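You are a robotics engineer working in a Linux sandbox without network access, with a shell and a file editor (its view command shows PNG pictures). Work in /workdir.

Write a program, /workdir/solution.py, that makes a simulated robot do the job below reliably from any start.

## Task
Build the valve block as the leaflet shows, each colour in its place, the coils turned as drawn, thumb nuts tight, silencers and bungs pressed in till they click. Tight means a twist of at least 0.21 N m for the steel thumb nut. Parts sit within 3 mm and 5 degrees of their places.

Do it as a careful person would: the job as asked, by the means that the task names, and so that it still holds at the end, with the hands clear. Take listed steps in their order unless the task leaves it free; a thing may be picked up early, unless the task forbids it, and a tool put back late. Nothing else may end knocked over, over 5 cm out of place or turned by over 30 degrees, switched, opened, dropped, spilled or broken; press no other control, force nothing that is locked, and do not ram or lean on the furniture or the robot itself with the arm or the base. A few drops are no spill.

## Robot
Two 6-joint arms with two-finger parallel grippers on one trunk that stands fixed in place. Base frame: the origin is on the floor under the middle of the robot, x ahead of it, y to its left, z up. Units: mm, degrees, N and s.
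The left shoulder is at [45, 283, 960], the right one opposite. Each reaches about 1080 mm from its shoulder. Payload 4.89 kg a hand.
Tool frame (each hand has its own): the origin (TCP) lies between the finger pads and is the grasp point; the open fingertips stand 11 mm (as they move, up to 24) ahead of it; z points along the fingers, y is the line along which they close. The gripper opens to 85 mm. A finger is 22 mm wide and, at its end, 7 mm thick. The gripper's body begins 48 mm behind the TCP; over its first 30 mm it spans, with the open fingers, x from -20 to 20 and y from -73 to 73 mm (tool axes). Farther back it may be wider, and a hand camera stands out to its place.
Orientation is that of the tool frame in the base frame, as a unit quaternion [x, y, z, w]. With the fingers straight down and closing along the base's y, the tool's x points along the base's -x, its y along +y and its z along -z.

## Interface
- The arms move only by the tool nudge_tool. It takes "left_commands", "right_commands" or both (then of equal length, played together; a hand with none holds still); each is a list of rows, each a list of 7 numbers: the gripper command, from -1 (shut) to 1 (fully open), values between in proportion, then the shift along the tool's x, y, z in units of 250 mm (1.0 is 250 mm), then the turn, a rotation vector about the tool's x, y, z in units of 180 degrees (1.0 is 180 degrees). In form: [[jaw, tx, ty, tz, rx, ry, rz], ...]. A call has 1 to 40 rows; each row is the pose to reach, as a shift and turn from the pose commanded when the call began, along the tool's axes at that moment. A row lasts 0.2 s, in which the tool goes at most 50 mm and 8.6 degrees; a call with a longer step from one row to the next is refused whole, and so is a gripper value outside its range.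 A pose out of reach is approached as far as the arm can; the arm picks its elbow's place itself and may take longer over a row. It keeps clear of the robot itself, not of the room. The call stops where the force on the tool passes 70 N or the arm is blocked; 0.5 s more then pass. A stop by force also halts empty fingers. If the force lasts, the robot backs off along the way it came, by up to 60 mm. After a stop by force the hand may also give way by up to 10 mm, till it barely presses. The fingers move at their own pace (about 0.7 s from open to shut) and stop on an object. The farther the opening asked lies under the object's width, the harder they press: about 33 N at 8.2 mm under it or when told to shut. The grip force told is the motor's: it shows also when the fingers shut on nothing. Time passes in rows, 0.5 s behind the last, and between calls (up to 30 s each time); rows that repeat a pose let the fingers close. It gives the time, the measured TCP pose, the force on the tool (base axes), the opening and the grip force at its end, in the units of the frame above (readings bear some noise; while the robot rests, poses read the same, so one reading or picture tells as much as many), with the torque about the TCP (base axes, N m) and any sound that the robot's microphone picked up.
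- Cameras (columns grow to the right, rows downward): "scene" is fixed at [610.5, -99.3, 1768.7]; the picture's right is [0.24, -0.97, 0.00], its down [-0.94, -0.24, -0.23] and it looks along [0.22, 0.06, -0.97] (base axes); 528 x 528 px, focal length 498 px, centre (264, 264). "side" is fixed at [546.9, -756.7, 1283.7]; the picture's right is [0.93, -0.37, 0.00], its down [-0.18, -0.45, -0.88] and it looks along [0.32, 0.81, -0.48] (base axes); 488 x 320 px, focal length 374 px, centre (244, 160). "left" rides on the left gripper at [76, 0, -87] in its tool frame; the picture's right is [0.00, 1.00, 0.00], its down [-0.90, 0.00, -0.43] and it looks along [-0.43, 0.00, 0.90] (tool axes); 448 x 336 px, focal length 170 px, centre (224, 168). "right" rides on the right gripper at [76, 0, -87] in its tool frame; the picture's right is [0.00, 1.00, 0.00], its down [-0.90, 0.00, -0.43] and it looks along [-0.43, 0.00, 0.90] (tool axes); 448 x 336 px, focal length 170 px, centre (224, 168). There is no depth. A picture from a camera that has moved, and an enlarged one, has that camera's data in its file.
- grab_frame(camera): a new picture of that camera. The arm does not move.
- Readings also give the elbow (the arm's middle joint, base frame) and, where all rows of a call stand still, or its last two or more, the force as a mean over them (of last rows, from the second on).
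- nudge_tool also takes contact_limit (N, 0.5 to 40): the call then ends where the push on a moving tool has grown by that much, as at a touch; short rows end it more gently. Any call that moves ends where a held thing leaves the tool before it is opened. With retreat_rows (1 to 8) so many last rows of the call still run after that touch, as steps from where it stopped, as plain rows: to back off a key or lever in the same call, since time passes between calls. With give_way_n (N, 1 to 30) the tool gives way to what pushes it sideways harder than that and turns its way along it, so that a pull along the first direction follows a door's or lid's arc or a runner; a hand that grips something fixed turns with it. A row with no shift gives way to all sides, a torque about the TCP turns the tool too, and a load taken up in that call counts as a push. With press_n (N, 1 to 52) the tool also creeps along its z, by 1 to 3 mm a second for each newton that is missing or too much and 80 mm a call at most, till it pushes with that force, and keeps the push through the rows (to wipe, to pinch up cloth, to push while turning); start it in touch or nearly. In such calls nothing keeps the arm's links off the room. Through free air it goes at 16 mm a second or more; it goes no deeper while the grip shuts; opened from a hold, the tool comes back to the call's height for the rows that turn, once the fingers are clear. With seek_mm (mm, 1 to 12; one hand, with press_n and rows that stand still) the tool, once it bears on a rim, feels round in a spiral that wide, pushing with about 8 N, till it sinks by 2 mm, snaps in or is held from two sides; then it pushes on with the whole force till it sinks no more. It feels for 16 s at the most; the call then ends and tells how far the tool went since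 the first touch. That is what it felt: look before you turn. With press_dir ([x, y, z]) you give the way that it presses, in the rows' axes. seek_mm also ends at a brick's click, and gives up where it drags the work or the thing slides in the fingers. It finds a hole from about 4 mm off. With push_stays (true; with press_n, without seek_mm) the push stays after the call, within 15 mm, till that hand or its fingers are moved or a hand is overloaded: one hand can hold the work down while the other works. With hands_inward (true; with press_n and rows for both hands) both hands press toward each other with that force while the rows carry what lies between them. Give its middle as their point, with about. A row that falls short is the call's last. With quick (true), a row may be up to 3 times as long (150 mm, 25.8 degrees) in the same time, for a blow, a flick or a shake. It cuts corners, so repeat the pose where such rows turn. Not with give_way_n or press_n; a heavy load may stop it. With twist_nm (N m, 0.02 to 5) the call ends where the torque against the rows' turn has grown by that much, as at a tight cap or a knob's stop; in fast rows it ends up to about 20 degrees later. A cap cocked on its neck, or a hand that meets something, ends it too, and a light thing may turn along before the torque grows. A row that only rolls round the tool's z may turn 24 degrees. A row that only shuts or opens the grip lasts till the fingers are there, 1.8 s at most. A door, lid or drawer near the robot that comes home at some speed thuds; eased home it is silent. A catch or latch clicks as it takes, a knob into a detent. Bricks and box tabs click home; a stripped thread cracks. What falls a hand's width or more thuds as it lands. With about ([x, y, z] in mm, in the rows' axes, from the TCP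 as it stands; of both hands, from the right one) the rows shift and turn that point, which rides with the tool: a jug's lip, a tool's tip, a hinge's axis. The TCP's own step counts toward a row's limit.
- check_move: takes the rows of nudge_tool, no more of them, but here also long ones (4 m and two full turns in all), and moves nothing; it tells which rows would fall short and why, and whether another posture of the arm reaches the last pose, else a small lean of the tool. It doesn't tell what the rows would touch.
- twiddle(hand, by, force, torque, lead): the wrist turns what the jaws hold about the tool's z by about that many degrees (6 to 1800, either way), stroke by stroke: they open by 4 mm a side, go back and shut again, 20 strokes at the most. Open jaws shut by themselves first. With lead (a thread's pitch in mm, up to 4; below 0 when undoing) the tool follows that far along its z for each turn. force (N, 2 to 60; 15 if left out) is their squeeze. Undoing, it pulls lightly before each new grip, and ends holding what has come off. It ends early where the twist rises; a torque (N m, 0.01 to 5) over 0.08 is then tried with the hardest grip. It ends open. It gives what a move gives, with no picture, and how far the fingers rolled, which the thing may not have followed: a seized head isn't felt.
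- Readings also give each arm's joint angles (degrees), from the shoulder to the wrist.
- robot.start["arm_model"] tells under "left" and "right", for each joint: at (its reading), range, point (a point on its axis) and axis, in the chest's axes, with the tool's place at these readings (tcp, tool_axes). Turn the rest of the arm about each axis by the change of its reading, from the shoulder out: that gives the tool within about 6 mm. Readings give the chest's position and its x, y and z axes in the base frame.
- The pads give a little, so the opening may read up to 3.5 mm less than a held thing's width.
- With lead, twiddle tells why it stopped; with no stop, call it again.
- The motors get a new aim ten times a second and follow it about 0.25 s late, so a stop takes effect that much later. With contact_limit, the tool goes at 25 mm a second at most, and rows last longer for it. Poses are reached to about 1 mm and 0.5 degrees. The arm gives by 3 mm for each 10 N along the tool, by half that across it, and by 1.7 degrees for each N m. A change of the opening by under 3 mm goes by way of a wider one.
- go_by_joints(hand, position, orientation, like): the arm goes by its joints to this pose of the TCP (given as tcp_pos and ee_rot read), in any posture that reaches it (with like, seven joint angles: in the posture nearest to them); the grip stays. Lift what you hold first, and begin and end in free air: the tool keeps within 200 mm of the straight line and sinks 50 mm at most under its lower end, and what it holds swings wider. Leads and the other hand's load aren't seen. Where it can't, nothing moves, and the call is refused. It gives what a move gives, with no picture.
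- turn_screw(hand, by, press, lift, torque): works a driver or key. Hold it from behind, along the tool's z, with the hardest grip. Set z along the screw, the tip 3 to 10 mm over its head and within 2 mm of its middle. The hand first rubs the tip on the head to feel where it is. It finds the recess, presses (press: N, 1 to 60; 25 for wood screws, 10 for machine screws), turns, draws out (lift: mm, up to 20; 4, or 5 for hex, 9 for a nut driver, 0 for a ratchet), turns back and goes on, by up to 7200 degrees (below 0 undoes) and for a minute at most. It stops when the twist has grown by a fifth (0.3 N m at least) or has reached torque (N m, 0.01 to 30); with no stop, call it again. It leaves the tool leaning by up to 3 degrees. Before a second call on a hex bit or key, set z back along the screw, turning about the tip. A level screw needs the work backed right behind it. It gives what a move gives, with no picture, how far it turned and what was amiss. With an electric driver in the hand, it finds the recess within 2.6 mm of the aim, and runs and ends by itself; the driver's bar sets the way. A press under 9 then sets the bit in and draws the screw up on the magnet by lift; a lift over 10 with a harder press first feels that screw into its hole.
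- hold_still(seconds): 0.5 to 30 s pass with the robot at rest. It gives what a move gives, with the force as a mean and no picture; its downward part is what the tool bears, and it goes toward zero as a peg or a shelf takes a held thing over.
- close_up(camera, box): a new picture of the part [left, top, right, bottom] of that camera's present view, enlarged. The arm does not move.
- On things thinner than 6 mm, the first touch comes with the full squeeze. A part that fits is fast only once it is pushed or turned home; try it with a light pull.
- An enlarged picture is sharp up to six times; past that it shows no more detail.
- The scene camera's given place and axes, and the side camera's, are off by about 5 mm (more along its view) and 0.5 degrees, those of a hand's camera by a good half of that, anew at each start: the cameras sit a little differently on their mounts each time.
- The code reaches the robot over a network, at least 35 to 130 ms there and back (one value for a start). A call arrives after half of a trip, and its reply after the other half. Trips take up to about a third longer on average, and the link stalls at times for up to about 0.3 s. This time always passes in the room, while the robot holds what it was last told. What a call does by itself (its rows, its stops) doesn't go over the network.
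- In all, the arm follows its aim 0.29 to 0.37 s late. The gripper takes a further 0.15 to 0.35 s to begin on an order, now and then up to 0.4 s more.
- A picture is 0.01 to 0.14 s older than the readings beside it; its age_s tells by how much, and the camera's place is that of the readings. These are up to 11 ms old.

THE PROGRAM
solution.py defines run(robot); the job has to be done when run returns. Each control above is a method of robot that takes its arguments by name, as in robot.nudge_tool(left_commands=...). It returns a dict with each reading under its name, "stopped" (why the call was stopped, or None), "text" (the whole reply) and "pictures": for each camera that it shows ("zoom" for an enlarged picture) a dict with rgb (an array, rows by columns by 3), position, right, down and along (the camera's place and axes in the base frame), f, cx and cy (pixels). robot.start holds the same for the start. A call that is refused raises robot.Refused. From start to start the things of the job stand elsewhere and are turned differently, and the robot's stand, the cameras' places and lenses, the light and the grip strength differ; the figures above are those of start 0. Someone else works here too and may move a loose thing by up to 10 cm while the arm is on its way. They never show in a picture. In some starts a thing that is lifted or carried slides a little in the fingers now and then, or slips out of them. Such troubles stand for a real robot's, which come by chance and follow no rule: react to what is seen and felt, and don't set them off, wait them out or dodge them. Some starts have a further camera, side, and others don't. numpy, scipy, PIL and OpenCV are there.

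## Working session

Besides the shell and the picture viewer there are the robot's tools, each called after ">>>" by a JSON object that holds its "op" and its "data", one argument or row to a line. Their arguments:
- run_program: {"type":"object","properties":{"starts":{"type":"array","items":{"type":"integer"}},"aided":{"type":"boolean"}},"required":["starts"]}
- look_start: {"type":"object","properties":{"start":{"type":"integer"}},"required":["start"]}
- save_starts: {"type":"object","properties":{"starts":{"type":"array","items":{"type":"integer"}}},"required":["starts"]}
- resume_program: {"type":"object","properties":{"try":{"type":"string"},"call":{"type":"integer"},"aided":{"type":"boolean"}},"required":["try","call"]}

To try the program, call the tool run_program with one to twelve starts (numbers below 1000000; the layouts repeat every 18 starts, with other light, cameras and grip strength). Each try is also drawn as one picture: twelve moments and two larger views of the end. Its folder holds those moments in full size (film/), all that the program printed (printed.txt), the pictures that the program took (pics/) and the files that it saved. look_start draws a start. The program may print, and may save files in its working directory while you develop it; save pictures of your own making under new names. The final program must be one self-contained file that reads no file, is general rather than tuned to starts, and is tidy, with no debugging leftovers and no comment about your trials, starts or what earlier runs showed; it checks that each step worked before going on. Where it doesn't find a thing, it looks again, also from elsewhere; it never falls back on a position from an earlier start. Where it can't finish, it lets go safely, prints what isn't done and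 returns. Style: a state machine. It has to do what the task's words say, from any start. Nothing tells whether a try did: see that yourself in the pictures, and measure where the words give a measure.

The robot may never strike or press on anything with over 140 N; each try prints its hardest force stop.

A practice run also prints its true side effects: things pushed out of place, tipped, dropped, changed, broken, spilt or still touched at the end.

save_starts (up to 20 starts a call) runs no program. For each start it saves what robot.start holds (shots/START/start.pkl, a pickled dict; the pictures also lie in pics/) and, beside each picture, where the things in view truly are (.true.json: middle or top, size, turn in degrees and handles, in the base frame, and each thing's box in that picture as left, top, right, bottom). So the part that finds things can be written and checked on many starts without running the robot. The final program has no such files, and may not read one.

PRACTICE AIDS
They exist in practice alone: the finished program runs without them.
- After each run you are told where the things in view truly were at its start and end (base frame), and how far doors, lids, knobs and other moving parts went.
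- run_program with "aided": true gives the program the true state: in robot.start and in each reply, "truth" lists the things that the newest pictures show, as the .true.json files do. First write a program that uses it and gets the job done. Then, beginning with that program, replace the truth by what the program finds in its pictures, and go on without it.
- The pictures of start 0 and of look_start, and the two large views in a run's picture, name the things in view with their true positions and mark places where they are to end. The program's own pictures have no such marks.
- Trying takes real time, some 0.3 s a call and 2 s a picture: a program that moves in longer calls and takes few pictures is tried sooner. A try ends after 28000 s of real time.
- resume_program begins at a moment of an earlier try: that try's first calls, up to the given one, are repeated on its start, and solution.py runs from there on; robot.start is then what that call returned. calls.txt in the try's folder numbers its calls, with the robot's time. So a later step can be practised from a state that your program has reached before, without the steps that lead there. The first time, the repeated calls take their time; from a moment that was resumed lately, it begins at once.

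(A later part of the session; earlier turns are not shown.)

```bash
cd /workdir; wc -l src/*; ls exp tools runs | head -150
```

```text
   196 src/a_geometry.py
   183 src/b_models.py
   580 src/c_vision.py
   224 src/d_robot.py
   221 src/e_cell.py
   300 src/f_plan.py
   470 src/g_job.py
   133 src/z_debug.py
  2307 total
exp:
dropper.py
e1.py
e2.py
e3.py
e4.py
full.py
lib.py
pins.py
stop5.py

runs:
002_start0
003_start7
004_start0
005_start0
006_start0
007_start0
008_start0
009_start19
009_start21
009_start24
009_start25
009_start28
009_start35
010_start0
010_start12
010_start14
010_start7
011_start0
011_start12
011_start4
011_start7
012_start30
012_start32
012_start38
012_start39
012_start41
012_start43
012_start47
012_start53
013_start55
013_start60
013_start62
013_start64

tools:
build.py
common.py
heldset.py
lg.sh
measure.py
mont.py
nutdown.pkl
stats.py
sub.py
t1.py
t2.py
t3.py
t4.py
t5.py
```

```bash
cd /workdir; cat src/g_job.py
```

```text
# ----------------------------------------------------------------------------
# The job, as a state machine
# ----------------------------------------------------------------------------

TOUCH_N = 4.5
SEATED_MM = 2.2
TIGHTENING_NM = 1.5 * TIGHT_NM
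SETBACKS_PER_PART = 7


class State(Enum):
    FIND_BLOCK = auto()
    CALIBRATE = auto()
    MAP_BENCH = auto()
    SURVEY = auto()
    SEARCH = auto()
    CHOOSE = auto()
    READ_LABEL = auto()
    APPROACH = auto()
    GRASP = auto()
    CARRY = auto()
    PUT_DOWN = auto()
    INSERT = auto()
    PRESS_HOME = auto()
    TIGHTEN = auto()
    BACK_OFF = auto()
    CHECK_SEAT = auto()
    INSPECT = auto()
    RECOVER = auto()
    WITHDRAW = auto()
    DONE = auto()


class Job:
    """Each state is the method of the same name, which returns the next state or raises a Setback."""

    def __init__(self, robot):
        self.robot = robot
        self.arms = [Arm(robot, 'left'), Arm(robot, 'right')]
        self.cameras = [Camera(robot, name) for name in ('scene', 'side') if name in robot.start['pictures']]
        self.cell = None
        self.transfer = Transfer()
        self.held = None          # the pose of the part in the hand, in the tool frame
        self.setbacks = self.approaches = self.misses = 0

    def run(self):
        state = State.FIND_BLOCK
        while state is not State.DONE:
            state = self.advance(state)
        undone = BUILD_ORDER[len(self.cell.fitted) if self.cell else 0:]
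        print('Not fitted: ' + ', '.join(kind.name for kind, _ in undone) if undone else 'The valve block is built.')

    def advance(self, state):
        try:
            return getattr(self, state.name.lower())()
        except (Setback, self.robot.Refused) as setback:
            print(f'{state.name}: {setback}')
            self.setbacks += 1
            if state is State.WITHDRAW:
                return State.DONE
            return State.RECOVER if self.setbacks < SETBACKS_PER_PART else State.WITHDRAW

    # -- What the states share ------------------------------------------------

    @property
    def arm(self):
        return self.transfer.arm

    @property
    def part(self):
        return self.transfer.part

    @property
    def complete(self):
        return len(self.cell.fitted) == len(BUILD_ORDER)

    @property
    def due(self):
        """The kind of part that comes next, and its seat."""
        kind, seat = BUILD_ORDER[len(self.cell.fitted)]
        return kind, self.cell.block @ seat

    @property
    def goal(self):
        """Where the part is to go, as the arm that holds it has measured the block."""
        return self.arm.block @ inverse(self.cell.block) @ self.transfer.goal

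    @property
    def height(self):
        """Of the held part over its goal."""
        return (self.arm.pose @ self.held)[2, 3] - self.goal[2, 3]

    @property
    def pads(self):
        """A level frame between the pads that hold the part, with y along the line in which they close."""
        tool = self.arm.pose
        place = tool @ inverse(self.transfer.tool) @ self.transfer.grasp.frame
        return shift(*place[:3, 3]) @ turn(z=yaw_of(tool @ turn(z=90)) - 90)

    def body(self, arm):
        """Points on all that rides with the tool, with room for a load to swing."""
        points = [hand_skin(round(min(arm.width, FULL_OPENING)))]
        if arm is self.arm and self.held is not None:
            points += [apply(turn(y=swing) @ self.held, self.part.kind.corners) for swing in (-7, 7)]
        return np.vstack(points)

    def travel(self, arm, goal):
        """Takes the tool to a safe height over this pose."""
        planner, body = Planner(self.cell, self.arms), self.body(arm)
        way = planner.route(arm, *(arm.within_reach(planner.raised(end, body)) for end in (arm.aim, goal)), body)
        if arm is self.arm and self.held is not None and not self.part.kind.symmetry:
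            way = planner.lowered(arm, way, body)
        rise = way[0][2, 3] - arm.aim[2, 3]
        if rise > 1:
            arm.lift(rise)
        arm.follow(steps_between(arm.aim, way[1], ROW_MM) + way[2:])
        arm.settle(way[-1])

    def park(self, but=None):
        for arm in self.arms:
            if arm is not but and not arm.at_home:
                self.travel(arm, arm.home)

    def look_from(self, arm, tool, point, span):
        self.park(but=arm)
        self.travel(arm, tool)
        return arm.camera.close_up(point, span)

    def look_at(self, point, span, but=None, facing=(0, 0, 0)):
        """A hand camera's picture of this point from a side where nothing hides it; None if there is none."""
        planner, options = Planner(self.cell, self.arms), []
        round_it = level_grid(point, 14, 14).reshape(-1, 3)
        for arm in self.arms:
            for cost, tool in planner.views(arm, point, 280):
                eye = (tool @ HandCamera.MOUNT)[:3, 3]
                cost += 8 * np.mean(cover(self.cell.things(but), eye, round_it - eye) < 1) - 10 * unit(eye - point) @ facing
                options.append((cost + arm.at_home + angle_between(arm.aim, tool) / 90, arm, tool))
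        if not options:
            return None
        _, arm, tool = min(options, key=lambda option: option[0])
        return self.look_from(arm, tool, point, span)

    def let_go(self):
        self.arm.grip(max(self.arm.width, self.transfer.grasp.width) + FINGER_PLAY)
        self.part.pose, self.part.measured, self.part.perched, self.held = self.goal, False, False, None
        self.cell.loose.append(self.part)

    def check_grip(self):
        if self.arm.width < self.part.kind.least_width:
            raise Setback(f'the {self.part.kind.name} is not in the fingers')

    def picture_of_load(self):
        kind = self.part.kind
        return self.arm.camera.close_up(apply(self.arm.pose @ self.held, kind.centre), 1.6 * kind.radius + 30)

    def measure_held(self):
        """Looks how the part sits in the fingers now; tells whether it was made out."""
        self.check_grip()
        pose = locate_in_hand(self.picture_of_load(), self.part.kind, self.arm.pose @ self.held, self.pads)
        if pose is not None:
            self.held = inverse(self.arm.pose) @ pose
        return pose is not None

    def hover(self, gap):
        """Brings the held part to this height straight over its goal."""
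        tool = shift(z=gap) @ self.goal @ inverse(self.held)
        if angle_between(self.arm.aim, tool) > 4:
            planner = Planner(self.cell, self.arms)
            if self.arm.strain(tool) == np.inf or planner.clearance(self.arm, tool, hand_skin(round(self.arm.width))) < 2:
                raise Setback(f'the {self.part.kind.name} has turned too far in the fingers')
            self.travel(self.arm, tool)
        self.arm.land(self.arm.within_reach(tool))

    # -- Looking round --------------------------------------------------------

    def find_block(self):
        for arm in self.arms:
            arm.follow(steps_between(arm.aim, arm.home, ROW_MM) + [arm.home] * 2)
        for camera in self.cameras + [arm.camera for arm in self.arms]:
            block = locate_block(camera, np.array([700, 0, BENCH_HEIGHT]), 800)
            if block is not None:
                self.cell = Cell(block)
                self.cell.leaflet = find_leaflet(camera.overview(), block)
                return State.CALIBRATE
        raise Setback('the block is not in view')

    def calibrate(self):
        """Each hand looks at the block from several sides, to learn its place and how the camera sits."""
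        centre = apply(self.cell.block, BLOCK[0].centre)
        for arm in self.arms:
            points = [centre + self.cell.block[:3, 0] * along for along in (-70, 70, 70, -70)]
            chosen = Planner(self.cell, self.arms).varied_views(arm, points, 240 + 20 * self.setbacks)
            arm.opening = FULL_OPENING
            pictures = [self.look_from(arm, tool, centre, 310) for tool in chosen]
            arm.camera.correction, arm.block = fit_hand_camera(pictures, self.cell.block)
            arm.camera.tint = np.median([colour_cast(picture.rgb) for picture in pictures], axis=0)
            self.cell.block = arm.block
        return State.MAP_BENCH

    def map_bench(self):
        self.park()
        cell = self.cell
        for camera in self.cameras:
            camera.align_to(cell.block)
        camera = self.cameras[0]
        picture = camera.overview()
        cell.leaflet = find_leaflet(picture, cell.block)
        cell.rack = locate_rack(camera, picture, cell.block, cell.things())
        cell.find_bar(picture, cell.block[:3, 3], 600)
        cell.map_bench(picture)
        return State.SURVEY

    def survey(self):
        """Looks for the parts with the fixed cameras."""
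        self.park()
        cell, reach = self.cell, 180
        for camera in self.cameras:
            for point in cell.lookouts(reach):
                if any(map(cell.lacks, KINDS)):
                    cell.observe(camera.close_up(point, 2 * reach + 70), point, reach)
        return State.CHOOSE if self.complete or not cell.lacks(self.due[0]) else State.SEARCH

    def search(self):
        """Looks for the part that is due with the hand cameras, also behind things."""
        cell, kind, reach = self.cell, self.due[0], 140
        places = cell.hiding_places()
        for _ in range(25):
            if not len(places):
                break
            picture = self.look_at(places[0], 2.2 * reach)
            away = np.linalg.norm(places - places[0], axis=1)
            searched = away < 40
            if picture:
                cell.observe(picture, places[0], reach)
                if cell.lacks(kind):
                    cell.find_perched(picture, places[0], reach, kind)
                round_them = (places[:, None] + level_grid(np.zeros(3), 5, 5).reshape(-1, 3)).reshape(-1, 3)
                in_view = picture.holds(picture.project(round_them), 30) & (picture.cover(cell.things(), round_them - picture.eye) > 1)
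                searched |= (away < reach - 15) & in_view.reshape(len(places), -1).all(axis=1)
            if not cell.lacks(kind):
                break
            places = places[~searched]
        if cell.at_hand(kind):
            return State.CHOOSE
        self.setbacks += 2
        raise Setback(f'no {kind.name} is to be seen')

    # -- Fetching a part ------------------------------------------------------

    def choose(self):
        if self.complete:
            return State.INSPECT
        kind, seat = self.due
        if not self.cell.at_hand(kind):
            return State.SURVEY
        self.transfer = choose_transfer(self.cell, self.arms, kind, seat)
        return State.APPROACH

    def approach(self):
        """Goes over the part, looks where it is now, and plans again for that."""
        self.approaches += 1
        if self.approaches > 4 * SETBACKS_PER_PART:
            raise Setback(f'the hand does not get at the {self.part.kind.name}')
        arm, part, cell = self.arm, self.part, self.cell
        tool = self.transfer.source @ self.transfer.tool
        if not is_above(arm.aim, tool):
            self.park(but=arm)
            self.travel(arm, tool)
        arm.opening = self.transfer.grasp.width + FINGER_PLAY
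        lowest = apply(tool, self.transfer.grasp.skin)[:, 2].min() - cell.level
        arm.land(arm.within_reach(shift(z=max(50, 80 - lowest)) @ tool))
        span, first_look = 2 * part.kind.radius + 110, not part.measured
        picture = arm.camera.close_up(part.centre, span)
        if first_look and not picture.shows(part.kind.shape[0], part.pose, cell.things(but=part)):
            picture = self.look_at(part.centre, span, but=part) or picture
        part.measured = True
        cell.observe(picture, part.centre, 90)
        if not part.seen and cell.lacks(part.kind):
            cell.observe(arm.camera.close_up(part.centre, 380), part.centre, 150)
        if not part.seen:
            return State.SURVEY if cell.lacks(part.kind) else State.CHOOSE
        if first_look and part.tumbled and not part.perched and part.kind is COIL and part.pose[2, 1] < 0.5:
            return State.READ_LABEL
        transfer = Planner(cell, self.arms, part).next_transfer(self.transfer.seat)
        if not transfer.arm:
            return State.CHOOSE
        self.transfer = transfer
        return State.GRASP if is_above(transfer.arm.aim, transfer.source @ transfer.tool) else State.APPROACH

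    def read_label(self):
        """Only its label tells a coil's top from its bottom."""
        part = self.part
        picture = self.look_at(part.centre, 80, but=part, facing=-part.pose[:3, 1])
        if picture:
            self.cell.observe(picture, part.centre, 15)
            evidence = label_evidence(picture, part.pose)
            part.tumbled = abs(evidence) < 0.1
            if evidence <= -0.1 or part.tumbled and tilt_of(part.pose) > 135:
                part.pose = part.pose @ COIL_TURNED_OVER
        return State.CHOOSE

    def grasp(self):
        arm, part, transfer = self.arm, self.part, self.transfer
        tool = transfer.source @ transfer.tool
        arm.opening = transfer.grasp.width + FINGER_PLAY
        arm.land(arm.within_reach(shift(z=arm.aim[2, 3] - tool[2, 3] - 5) @ tool))
        if arm.feel(tool, TOUCH_N) > 2:
            raise Setback(f'the hand touched something on its way down to the {part.kind.name}')
        arm.grip(0)
        self.check_grip()
        if transfer.grasp.exact and not -4.5 < arm.width - transfer.grasp.width < 3:
            raise Setback(f'what the fingers hold is {arm.width:.0f} mm wide, not {transfer.grasp.width}')
        self.held = inverse(shift(z=arm.pose[2, 3] - tool[2, 3]) @ tool) @ transfer.source
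        pose = locate_gripped(self.picture_of_load(), part.kind, arm.pose @ self.held, self.cell.things(but=part))
        if pose is not None and tilt_of(inverse(pose) @ transfer.source) > 90:
            part.pose, self.held = pose, None
            arm.grip(transfer.grasp.width + FINGER_PLAY)
            arm.lift(50)
            return State.CHOOSE
        if pose is not None:
            self.held = inverse(arm.pose) @ pose
        elif self.setbacks < 2 and not part.perched:
            self.held = None
            raise Setback(f'the {part.kind.name} is not seen between the fingers')
        if not transfer.seats:
            transfer.goal = transfer.goal @ transfer.tool @ self.held
        self.cell.loose.remove(part)
        self.misses = 0
        return State.CARRY

    def carry(self):
        self.travel(self.arm, self.goal @ inverse(self.held))
        self.measure_held()
        self.arm.heard_click = False
        return State.INSERT if self.transfer.seats else State.PUT_DOWN

    def put_down(self):
        arm = self.arm
        self.hover(25)
        arm.feel(shift(z=-30) @ arm.aim, TOUCH_N)
        if self.part.kind.clicks and tilt_of(self.goal) < 45 and self.height > 4:
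            arm.press(8, seek_mm=5)
        self.check_grip()
        self.let_go()
        arm.lift(50)
        return State.CHOOSE

    # -- Fitting it -----------------------------------------------------------

    def insert(self):
        """Lines the part up by the hand's camera and lowers it onto its mate; after a miss it feels for the way in."""
        arm, kind = self.arm, self.part.kind
        for _ in range(3):
            self.hover(kind.entry + 6)
            self.measure_held()
            if misfit(kind, arm.pose @ self.held, self.goal) < 1:
                break
        arm.feel(shift(z=-self.height - 2) @ arm.aim, TOUCH_N)
        if self.misses and self.height > 2:
            arm.press(8, seek_mm=2 + self.misses)
        elif self.height > kind.entry - 3:
            arm.press(4)
        self.check_grip()
        if self.height > kind.entry - 3:
            return State.BACK_OFF
        return State.TIGHTEN if kind is NUT else State.PRESS_HOME

    def press_home(self):
        arm, kind = self.arm, self.part.kind
        for force in (kind.push, 1.5 * kind.push):
            arm.press(force)
            if self.height > SEATED_MM:
                self.measure_held()
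            if arm.heard_click if kind.clicks else self.height < SEATED_MM:
                break
        else:
            if not (kind.clicks and self.height < SEATED_MM and arm.holds_fast()):
                return State.BACK_OFF
        self.let_go()
        return State.CHECK_SEAT

    def tighten(self):
        arm = self.arm
        arm.press(NUT.push)
        top, turned, tight = arm.pose[2, 3], 0.0, False
        for _ in range(6):
            degrees, tight = arm.screw(1800, TIGHTENING_NM)
            turned += degrees / 360
            height = top - THREAD_PITCH * min(turned, THREAD_TURNS - 1)
            arm.follow([shift(*self.goal[:2, 3], height) @ turn(z=yaw_of(arm.pose @ FINGERS_DOWN)) @ FINGERS_DOWN] * 2)
            if tight:
                break
        if tight and turned > THREAD_TURNS - 1.5:
            self.let_go()
            return State.CHECK_SEAT
        for _ in range(4):
            if arm.opening:
                arm.unscrew()
        arm.grip(0)
        self.transfer.goal = self.transfer.goal @ turn(z=yaw_of(inverse(self.goal) @ arm.pose @ self.held))
        return State.BACK_OFF

    def back_off(self):
        self.misses += 1
        self.arm.lift(max(8, self.part.kind.entry + 8 - self.height))
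        self.measure_held()
        if self.misses > 3:
            raise Setback(f'the {self.part.kind.name} does not go home')
        return State.INSERT

    def check_seat(self):
        arm, part, cell = self.arm, self.part, self.cell
        arm.lift(45)
        arm.follow([arm.aim])
        offset, share = cell.offset_of(part, arm.camera.close_up(part.centre, 2 * part.kind.radius + 30))
        if share < 0.4 or offset > 3:
            offset, share = cell.offset_of(part, self.look_at(part.centre, 2 * part.kind.radius + 80, but=part))
        if share < 0.4 or offset > 3:
            raise Setback(f'the {part.kind.name} is not seen in its seat')
        cell.loose.remove(part)
        cell.fitted.append(part)
        self.transfer = Transfer()
        self.setbacks = self.approaches = 0
        print(f'Fitted: {part.kind.name}')
        return State.CHOOSE

    def inspect(self):
        """With the hands clear, looks whether all is still in its place."""
        self.park()
        picture = self.cameras[0].close_up(apply(self.cell.block, BLOCK[0].centre), 300)
        for part in self.cell.fitted:
            offset, share = self.cell.offset_of(part, picture)
            if share > 0.6 and offset > 4:
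                print(f'A {part.kind.name} looks {offset:.0f} mm out of its place.')
        return State.DONE

    # -- When it went wrong, and at the end -----------------------------------

    def recover(self):
        if self.cell is None or self.cell.surface is None:
            return State.FIND_BLOCK
        arm, part = self.arm, self.part
        if self.held is not None:
            arm.wait()
            if arm.width >= part.kind.least_width:
                self.transfer.goal, self.transfer.seats = self.transfer.source, False
                return State.CARRY
            part.pose = lying(part.kind, UPRIGHT, 0, arm.pose[:3, 3], self.cell.level)
            self.cell.loose.append(part)
            self.held = None
        if part in self.cell.loose:
            part.seen = False
            arm.grip(max(arm.width, self.transfer.grasp.width + FINGER_PLAY))
        return State.SURVEY

    def withdraw(self):
        if self.held is not None and self.recover() is State.CARRY:
            with suppress(Setback, self.robot.Refused):
                self.carry()
                self.put_down()
        if self.held is not None:
            self.arm.feel(shift(z=-TRAVEL_HEIGHT) @ self.arm.aim, TOUCH_N)
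            self.let_go()
        if self.cell:
            self.park()
        return State.DONE


def run(robot):
    Job(robot).run()
```

```bash
cd /workdir; cat src/e_cell.py src/d_robot.py
```

```text
# ----------------------------------------------------------------------------
# What is known about the bench and the things on it
# ----------------------------------------------------------------------------

WORK_RADIUS = 560.0


@dataclass(eq=False)
class Part:
    kind: Kind
    pose: np.ndarray
    seen: bool = True        # it was there at the last look
    measured: bool = False   # a hand has looked at it from close by
    tumbled: bool = False    # it fell, and may have turned over
    perched: bool = False    # it lies on or against something

    @property
    def centre(self):
        return apply(self.pose, self.kind.centre)


class Cell:
    MAP_STEP = 5.0

    def __init__(self, block):
        self.block = block
        self.leaflet = self.rack = self.cradle = None
        self.loose, self.fitted = [], []
        self.grid = self.surface = self.charted = self.room = None
        self.clutter = []

    @property
    def level(self):
        return self.block[2, 3]

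    @property
    def wall(self):
        """The wall is right behind the leaflet; where that is not seen, all is shunned that could be the leaflet."""
        if self.leaflet is None:
            return self.block @ shift(y=170)
        return self.block @ shift(y=apply(inverse(self.block) @ self.leaflet, LEAFLET[0].corners)[:, 1].max())

    def fixtures(self):
        poses = self.block, self.leaflet, self.rack, self.cradle
        return [(shape, pose) for shape, pose in zip((BLOCK, LEAFLET, RACK, CRADLE), poses) if pose is not None]

    def things(self, but=None, unseen=False):
        return self.fixtures() + [(part.kind.shape, part.pose) for part in self.fitted + self.loose
                                  if part is not but and (part.seen or unseen)]

    def lacks(self, kind):
        known = sum(part.kind is kind and part.seen for part in self.fitted + self.loose)
        return known < sum(needed is kind for needed, _ in BUILD_ORDER)

    def at_hand(self, kind):
        return [part for part in self.loose if part.kind is kind and part.seen]

    def add(self, sighting, perched=False):
        """Takes up a sure sighting, in place of a like part that was lost from view."""
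        if sighting.sure and self.lacks(sighting.kind):
            lost = [part for part in self.loose if part.kind is sighting.kind and not part.seen]
            part = Part(sighting.kind, sighting.pose, tumbled=perched or tilt_of(sighting.pose) > 45, perched=perched)
            if lost:
                former = min(lost, key=lambda other: apart(other.pose, part.pose))
                part.tumbled |= former.tumbled or tilt_of(former.pose) > 45
                self.loose.remove(former)
            self.loose.append(part)
            if sighting.kind is BAR and self.cradle is None:
                self.cradle = shift(z=-CRADLE_TOP) @ sighting.pose

    def observe(self, picture, centre, reach):
        """Checks the known parts round this point, and looks there for those that are lacking."""
        for part in self.loose:
            others = self.things(but=part)
            if np.linalg.norm((part.centre - centre)[:2]) < reach and picture.shows(part.kind.shape[0], part.pose, others):
                self._recheck(picture, part, others)
        centre = np.r_[centre[:2], self.level]
        self.find_bar(picture, centre, reach)
        self._find_in_rack(picture, centre, reach)
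        for colour in dict.fromkeys(kind.colour for kind in KINDS if kind is not BAR):
            self._find_lying(picture, centre, reach, [kind for kind in KINDS if kind.colour == colour])

    def _recheck(self, picture, part, others):
        kind = part.kind
        if part.perched:
            sighting = identify_perched(picture, kind, [part.pose], self.level, others, (4, 2))
        elif kind is not BAR and apply(part.pose, kind.corners)[:, 2].min() < self.level + 2.5:
            sighting = identify_lying(picture, [kind], part.centre, self.level, others, part.pose)
        else:
            sighting = identify(picture, kind, [part.pose], others)
        in_place = np.linalg.norm(sighting.centre - part.centre) < 5
        part.seen = sighting.sure or part.seen and in_place and sighting.edges > 0.55
        if part.seen and not (in_place and part.measured and np.linalg.norm(picture.eye - part.centre) > 400):
            part.tumbled |= sighting.pose[:3, 2] @ part.pose[:3, 2] < 0.5
            part.pose = sighting.pose

    def find_bar(self, picture, centre, reach):
        if self.lacks(BAR):
            size = np.ptp(BAR.corners, axis=0)
            for slab in find_slabs(picture, BAR.colour, size[:2], centre + (0, 0, CRADLE_TOP), reach, others=self.fixtures()[:2]):
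                cradled = self.cradle is None or apart(slab, self.cradle) < 35
                level = self.level + CRADLE_TOP * cradled
                point = picture.on_level(picture.project(slab[:3, 3]), level + BAR.centre[2])
                self.add(identify(picture, BAR, [lying(BAR, UPRIGHT, yaw_of(slab), point, level)], self.things()))

    def _find_in_rack(self, picture, centre, reach):
        slots = [] if self.rack is None else [self.rack @ shift(x, 0, RACK_TOP - PIN_LENGTH) for x in RACK_SLOTS]
        for slot in slots:
            if apart(slot, shift(*centre)) < reach and not any(part.seen and apart(part.pose, slot) < 15 for part in self.loose):
                self.add(max((identify(picture, kind, [slot], self.things()) for kind in (SILENCER, BUNG)),
                             key=lambda sighting: sighting.score))

    def _find_lying(self, picture, centre, reach, kinds):
        if not any(map(self.lacks, kinds)):
            return
        step = 2.0
        thickness = min(np.ptp(kind.shape[0].corners[:, 0]) for kind in kinds)
        grid = level_grid(centre + (0, 0, thickness / 2), reach, step)
        allowed = self.look_up(self.surface, grid) & (np.linalg.norm((grid - centre)[..., :2], axis=2) < reach)
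        for point in seeds(picture, kinds[0].colour, grid, allowed, self.things(), thickness / step):
            others = self.things()
            if any(map(self.lacks, kinds)) and np.isinf(picture.cover(others, point[None] - picture.eye)[0]):
                sighting = identify_lying(picture, kinds, point, self.level, others)
                if sighting.score > 1.6 or self.look_up(self.charted, point):
                    self.add(sighting)

    def find_perched(self, picture, centre, reach, kind):
        """Looks for a part that has come to rest on or against something."""
        step, others = 2.0, self.things()
        thickness = np.ptp(kind.shape[0].corners, axis=0).min()
        grid = level_grid(centre, reach, step)
        if kind is BAR:
            marks = find_slabs(picture, kind.key, np.ptp(kind.corners, axis=0)[:2], centre, reach + kind.radius, others=self.fixtures()[1:2])
        else:
            points = seeds(picture, kind.key, grid, self.look_up(self.charted, grid), look_alikes(others, kind.key), thickness / step)
            marks = [shift(*point) for point in sorted(points, key=lambda point: np.linalg.norm(point - centre))]
        for mark in marks[:4]:
            ray = picture.on_level(picture.project(mark[:3, 3]), self.level) - picture.eye
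            point = picture.eye + ray * min(1, cover(others, picture.eye, ray[None])[0]) - unit(ray) * thickness * 0.7
            guesses = [guess for attitude in kind.attitudes for guess in
                       turned_copies(kind, shift(*point) @ turn(z=yaw_of(mark)) @ attitude @ shift(*-kind.centre))]
            sighting = identify_perched(picture, kind, guesses, self.level, others)
            if sighting.edges > 0.65:
                self.add(sighting, perched=True)

    def offset_of(self, part, picture):
        """How far the picture shows the part from where it should be, and the share of its edges that it shows."""
        if picture is None:
            return 0.0, 0.0
        kind = part.kind
        pose, share = refine(picture, kind.shape, part.pose, level_spread(kind, part.pose), (3, 2, 1.2, 1), self.things(but=part))
        return misfit(kind, pose, part.pose), share

    def map_bench(self, picture):
        """Notes how far the bench goes, where it is bare, and what else stands on it."""
        self.grid = level_grid(self.block[:3, 3], 800, self.MAP_STEP)
        pixels = picture.project(self.grid)
        bare = ndimage.binary_opening(picture.colour_at('bench', pixels) > 0.5, np.ones((3, 3)))
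        wide = cv2.findNonZero(ndimage.binary_opening(bare, np.ones((11, 11))).astype(np.uint8))
        if wide is None:
            raise Setback('the bench is not in view')
        top = cv2.fillConvexPoly(np.zeros(bare.shape, np.uint8), cv2.convexHull(wide), 1) > 0
        self.surface = top | ~picture.holds(pixels, 10)
        self.room = ndimage.distance_transform_edt(bare & top) * self.MAP_STEP
        known = np.isfinite(picture.cover(self.things(), self.grid.reshape(-1, 3) - picture.eye)).reshape(bare.shape)
        unknown = ndimage.binary_erosion(top, iterations=4) & ~bare & ~ndimage.binary_dilation(known, iterations=4)
        labels, count = ndimage.label(unknown)
        self.clutter, self.charted = [], top.copy()
        for label in range(1, count + 1):
            points = self.grid[labels == label]
            if len(points) > 150:
                (x, y), (length, width), yaw = cv2.minAreaRect(points[:, :2].astype(np.float32))
                lump = box((-length / 2, length / 2), (-width / 2, width / 2), (0, 60))
                self.clutter.append(([lump], shift(x, y, self.level) @ turn(z=yaw)))
                self.charted &= lump.distance(apply(inverse(self.clutter[-1][1]), self.grid)) > 20

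    def look_up(self, chart, points):
        cells = np.clip(np.round((points - self.grid[0, 0]) / self.MAP_STEP).astype(int), 0, len(chart) - 1)
        return chart[cells[..., 1], cells[..., 0]]

    def inland(self, pose):
        """How far this is from the bench's edge."""
        return self.look_up(ndimage.distance_transform_edt(self.surface), pose[:3, 3]) * self.MAP_STEP

    def last_trace(self):
        """Where a part was last lost from view."""
        return next((part.centre for part in reversed(self.loose) if not part.seen), self.block[:3, 3])

    def lookouts(self, reach):
        """Points round which circles of this reach cover the bench, beginning where a part was lost."""
        first = self.last_trace()
        points = level_grid(np.r_[first[:2], self.level], 1100, 1.35 * reach).reshape(-1, 3)
        beside = self.look_up(ndimage.distance_transform_edt(~self.surface), points) * self.MAP_STEP
        points = points[(beside < 0.7 * reach) & (np.linalg.norm(points - self.block[:3, 3], axis=1) < WORK_RADIUS + reach / 2)]
        return sorted(points, key=lambda point: np.linalg.norm(point - first))

    def hiding_places(self):
        """Close-set points at which a lost part could lie, the likeliest first."""
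        points = self.grid[::3, ::3][self.surface[::3, ::3]] + (0, 0, 8)
        points = points[np.linalg.norm(points - self.block[:3, 3], axis=1) < WORK_RADIUS]
        points[self.over_plate(points), 2] += PLATE_TOP
        for shape, pose in self.things():
            points = points[np.min([solid.distance(apply(inverse(pose), points)) for solid in shape], axis=0) > 5]
        return points[np.argsort(np.linalg.norm(points - self.last_trace(), axis=1))]

    def over_plate(self, points):
        return BLOCK[0].distance(apply(inverse(self.block), points) * (1, 1, 0) + (0, 0, 1)) < 0

    def free_spots(self, radius, shoulders, count=3):
        """Bare places on the bench, near the block and in easy reach of both arms."""
        points = self.grid[::3, ::3][self.room[::3, ::3] > radius]
        for shape, pose in self.things(unseen=True):
            points = points[shape[0].distance(apply(inverse(pose), points)) > radius]
        far = np.max([np.linalg.norm((points - shoulder)[:, :2], axis=1) for shoulder in shoulders], axis=0)
        spots = []
        for point in points[np.argsort(np.linalg.norm(points - self.block[:3, 3], axis=1) + 2 * np.maximum(far - 860, 0))]:
            if len(spots) < count and all(np.linalg.norm(point - spot) > 110 for spot in spots):
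                spots.append(point)
        return spots


# ----------------------------------------------------------------------------
# The robot
# ----------------------------------------------------------------------------


class Camera:
    def __init__(self, robot, name):
        self.robot, self.name = robot, name
        self.frame = robot.grab_frame(camera=name)['pictures'][name]
        self.tint = colour_cast(np.asarray(self.frame['rgb']))
        self.correction = np.eye(4)

    def stated(self):
        return stated_pose(self.frame)

    def screens(self):
        return []

    def overview(self):
        data = self.robot.grab_frame(camera=self.name)['pictures'][self.name]
        self.tint = colour_cast(np.asarray(data['rgb']))
        return Picture(data, self.correction, self.tint, self.screens())

    def align_to(self, block):
        """Corrects the camera's pose so that it sees the block where it is."""
        picture = self.close_up(apply(block, BLOCK[0].centre), 340)
        guesses = [block @ shift(x, y) for x in (0, -12, 12) for y in (0, -12, 12)]
        seen, share = best_fit(picture, BLOCK, guesses, (10, 10, 10, 0, 0, 1), (10, 7, 4, 2, 1.5))
        if share > 0.5:
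            self.correction = inverse(picture.stated) @ block @ inverse(seen) @ picture.pose

    def close_up(self, point, span):
        """A picture that is `span` mm high at this point."""
        size = np.array(np.shape(self.frame['rgb'])[1::-1])
        local = apply(inverse(self.stated() @ self.correction), point)
        scale = self.frame['f'] / max(local[2], 20)
        extent = size * np.clip(span * scale / size[1], 1 / 6, 1)
        corner = np.clip(local[:2] * scale + (size - extent) / 2, 0, size - extent)
        reply = self.robot.close_up(camera=self.name, box=np.r_[corner, np.minimum(corner + extent, size)].tolist())
        return Picture(reply['pictures']['zoom'], self.correction, self.tint, self.screens())


class HandCamera(Camera):
    MOUNT = shift(76, 0, -87) @ turn(y=-25.5) @ turn(z=90)

    def __init__(self, arm):
        super().__init__(arm.robot, arm.name)
        self.arm = arm

    def stated(self):
        return self.arm.pose @ self.MOUNT

    def screens(self):
        return [(gripper_shape(self.arm.width), self.arm.pose)]


FINGERS_DOWN = turn(y=180)
UPPER_ARM, FOREARM, WRIST_ASIDE, WRIST_AHEAD, HAND_LENGTH = 425.0, 392.0, 134.0, 100.0, 242.0
FULL_STRETCH, LINK_RADIUS = 815.0, 46.0
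ROW_MM, ROW_DEGREES = 45.0, 8.0


def steps_between(start, goal, step):
    """Poses on the straight way to the goal, at most `step` mm and one row's turn apart."""
    change = inverse(start) @ goal
    six = np.r_[change[:3, 3], rotation_vector(change)]
    count = int(max(np.linalg.norm(six[:3]) / step, np.linalg.norm(six[3:]) / ROW_DEGREES)) + 1
    return [start @ twist(six * number / count) for number in range(1, count + 1)]


class Arm:
    """One arm with its gripper and camera. `aim` is the pose that it was last told to take."""

    def __init__(self, robot, name):
        self.robot, self.name = robot, name
        self.side = 1 if name == 'left' else -1
        self.shoulder = np.array([60.0, 420.0 * self.side, 960.0])
        self.home = shift(330, 330 * self.side, 1060) @ FINGERS_DOWN
        self.reading = robot.hold_still(seconds=0.5)
        self.aim = self.pose
        self.opening = min(self.width, FULL_OPENING)
        self.camera = HandCamera(self)
        self.block = None
        self.heard_click = False

    @property
    def pose(self):
        pose = shift(*self.reading[self.name + '_tcp_pos'])
        pose[:3, :3] = Rotation.from_quat(self.reading[self.name + '_ee_rot']).as_matrix()
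        return pose

    @property
    def width(self):
        return float(self.reading[self.name + '_grip_width'])

    @property
    def at_home(self):
        return np.linalg.norm(self.pose[:3, 3] - self.home[:3, 3]) < 10

    def posture(self, pose):
        """Heading, the forearm's end (out and up from the shoulder), and the wrist's pitch, lean and roll."""
        wrist = apply(pose, (0, 0, -HAND_LENGTH)) - self.shoulder
        out = np.sqrt(max(wrist[0] ** 2 + wrist[1] ** 2 - WRIST_ASIDE ** 2, 1.0))
        heading = np.degrees(np.arctan2(wrist[1], wrist[0]) + self.side * np.arctan2(WRIST_ASIDE, out))
        pitch, lean, roll = Rotation.from_matrix((turn(z=-heading) @ pose @ FINGERS_DOWN)[:3, :3]).as_euler('YXZ', degrees=True)
        end = np.array([out, 0, wrist[2]]) - apply(turn(y=pitch), (WRIST_AHEAD, 0, 0))
        return np.array([heading, end[0], end[2], pitch, lean, roll])

    def pose_at(self, posture):
        heading, out, up, pitch, lean, roll = posture
        return (shift(*self.shoulder) @ turn(z=heading) @ shift(out, -self.side * WRIST_ASIDE, up) @ turn(y=pitch)
                @ shift(x=WRIST_AHEAD) @ turn(x=lean) @ shift(z=-HAND_LENGTH) @ turn(z=roll) @ FINGERS_DOWN)

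    def within_reach(self, pose):
        """The pose, drawn in towards the shoulder if it lies beyond the arm's length."""
        posture = self.posture(pose)
        posture[1] = min(posture[1], np.sqrt(FULL_STRETCH ** 2 - posture[2] ** 2) - 0.01)
        return self.pose_at(posture)

    def strain(self, pose):
        """How awkward the pose is for this arm; inf if it is out of reach."""
        _, out, up, pitch, lean, roll = self.posture(pose)
        stretch = np.hypot(out, up)
        if not (stretch < FULL_STRETCH and out > 120 and -75 < pitch < 40 and abs(lean) < 55 and abs(roll) < 165):
            return np.inf
        return float(np.maximum(0, [(stretch - 785) / 15, (220 - out) / 60, (abs(roll) - 110) / 40, pitch / 40]).sum())

    def links(self, pose):
        """Centres of balls that enclose the wrist and the forearm."""
        heading, out, up = self.posture(pose)[:3]
        stretch = np.hypot(out, up)
        bend = np.arccos(np.clip((stretch ** 2 + UPPER_ARM ** 2 - FOREARM ** 2) / (2 * stretch * UPPER_ARM), -1, 1))
        elbow = apply(turn(y=-np.degrees(np.arctan2(up, out) + bend)), (UPPER_ARM, 0, 0))
        elbow, end, outer, inner = apply(shift(*self.shoulder) @ turn(z=heading),
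                                         [elbow] + [(out, self.side * aside, up) for aside in (-7, 15, -WRIST_ASIDE - 15)])
        flange, wrist = apply(pose, [(0, 0, -175), (0, 0, -HAND_LENGTH)])
        return np.vstack([np.linspace(*ends) for ends in ((elbow, end, 12), (outer, inner, 7), (inner, wrist, 4), (wrist, flange, 4))])

    def _rows(self, poses, **options):
        changes = [inverse(self.aim) @ pose for pose in poses]
        rows = [np.r_[2 * self.opening / FULL_OPENING - 1, change[:3, 3] / 250, rotation_vector(change) / 180].tolist()
                for change in changes]
        self.reading = self.robot.nudge_tool(**{self.name + '_commands': rows}, **options)
        self.aim = poses[-1]
        sounds = [line for line in self.reading['text'].splitlines() if line.startswith('heard')]
        self.heard_click |= any('snap' in sound or 'click' in sound for sound in sounds)

    def _lose_aim(self, height_only=False):
        self.aim = shift(z=self.pose[2, 3] - self.aim[2, 3]) @ self.aim if height_only else self.pose

    def follow(self, poses):
        """Goes through these poses in free air."""
        for first in range(0, len(poses), 20):
            self._rows(poses[first:first + 20])
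            if self.reading['stopped'] or np.linalg.norm(self.pose[:3, 3] - self.aim[:3, 3]) > 25:
                self._lose_aim()
                raise Setback(f"the {self.name} arm stopped short: {self.reading['stopped'] or 'out of reach'}")

    def land(self, goal):
        """Goes to the goal and ends with short downward rows, which the arm follows most exactly."""
        near, last = shift(z=5) @ goal, [shift(z=2.5) @ goal, goal]
        self.follow(steps_between(self.aim, near, 25) + last)
        if np.linalg.norm(self.pose[:3, 3] - goal[:3, 3]) > 1.6 or angle_between(self.pose, goal) > 0.8:
            self.settle(self.within_reach(near))
            self.follow(last)

    def lift(self, height, gently=15.0):
        """Rises straight up, slowly at first."""
        clear = shift(z=min(height, gently)) @ self.aim
        way = steps_between(self.aim, clear, 5) + steps_between(clear, shift(z=height) @ self.aim, 35)
        self.follow([self.within_reach(pose) for pose in way])

    def feel(self, goal, limit):
        """Sinks towards a goal below till it touches; tells by how much it stayed short."""
        slow = shift(z=min((self.aim[2, 3] - goal[2, 3]) / 2, 30)) @ goal
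        self._rows(steps_between(self.aim, slow, 6) + steps_between(slow, goal, 2.6), contact_limit=limit)
        if self.reading['stopped']:
            self._lose_aim(height_only=True)
        return self.pose[2, 3] - goal[2, 3]

    def press(self, force, **options):
        """Presses straight down, then eases off."""
        down = (-self.aim[2, :3]).tolist()
        self._rows([self.aim] * 6, press_n=force, press_dir=down, **options)
        if force > 4:
            self._rows([self.aim] * 5, press_n=1.5, press_dir=down)
        self._lose_aim(height_only=True)

    def holds_fast(self):
        """Tries what is held with a light pull."""
        self._rows(steps_between(self.aim, shift(z=8) @ self.aim, 1), contact_limit=8)
        fast = bool(self.reading['stopped'])
        if fast:
            self.press(3)
        return fast

    def wait(self):
        self.reading = self.robot.hold_still(seconds=1)

    def grip(self, opening):
        self.opening = min(opening, FULL_OPENING)
        self._rows([self.aim])

    def settle(self, goal):
        """A short move in free air that sets the commanded pose outright, as rows only shift it."""
        self.reading = self.robot.go_by_joints(
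            hand=self.name, position=goal[:3, 3].tolist(), orientation=Rotation.from_matrix(goal[:3, :3]).as_quat().tolist(),
            like=self.reading[self.name + '_joint angles'])
        self.aim = goal

    def screw(self, degrees, torque):
        """Runs the held nut down; tells how far it turned and whether the torque was reached."""
        self.reading = self.robot.twiddle(hand=self.name, by=degrees, torque=torque, lead=THREAD_PITCH)
        self.opening = self.width
        self._lose_aim()
        return self.reading['fingers rolled'], 'rose to the torque' in (self.reading['stopped'] or '')

    def unscrew(self):
        """Takes a nut off again, and keeps hold of it."""
        self.reading = self.robot.twiddle(hand=self.name, by=-1800, force=40, lead=-THREAD_PITCH)
        self.opening = self.width if self.width > 32 else 0
        self._lose_aim()
```

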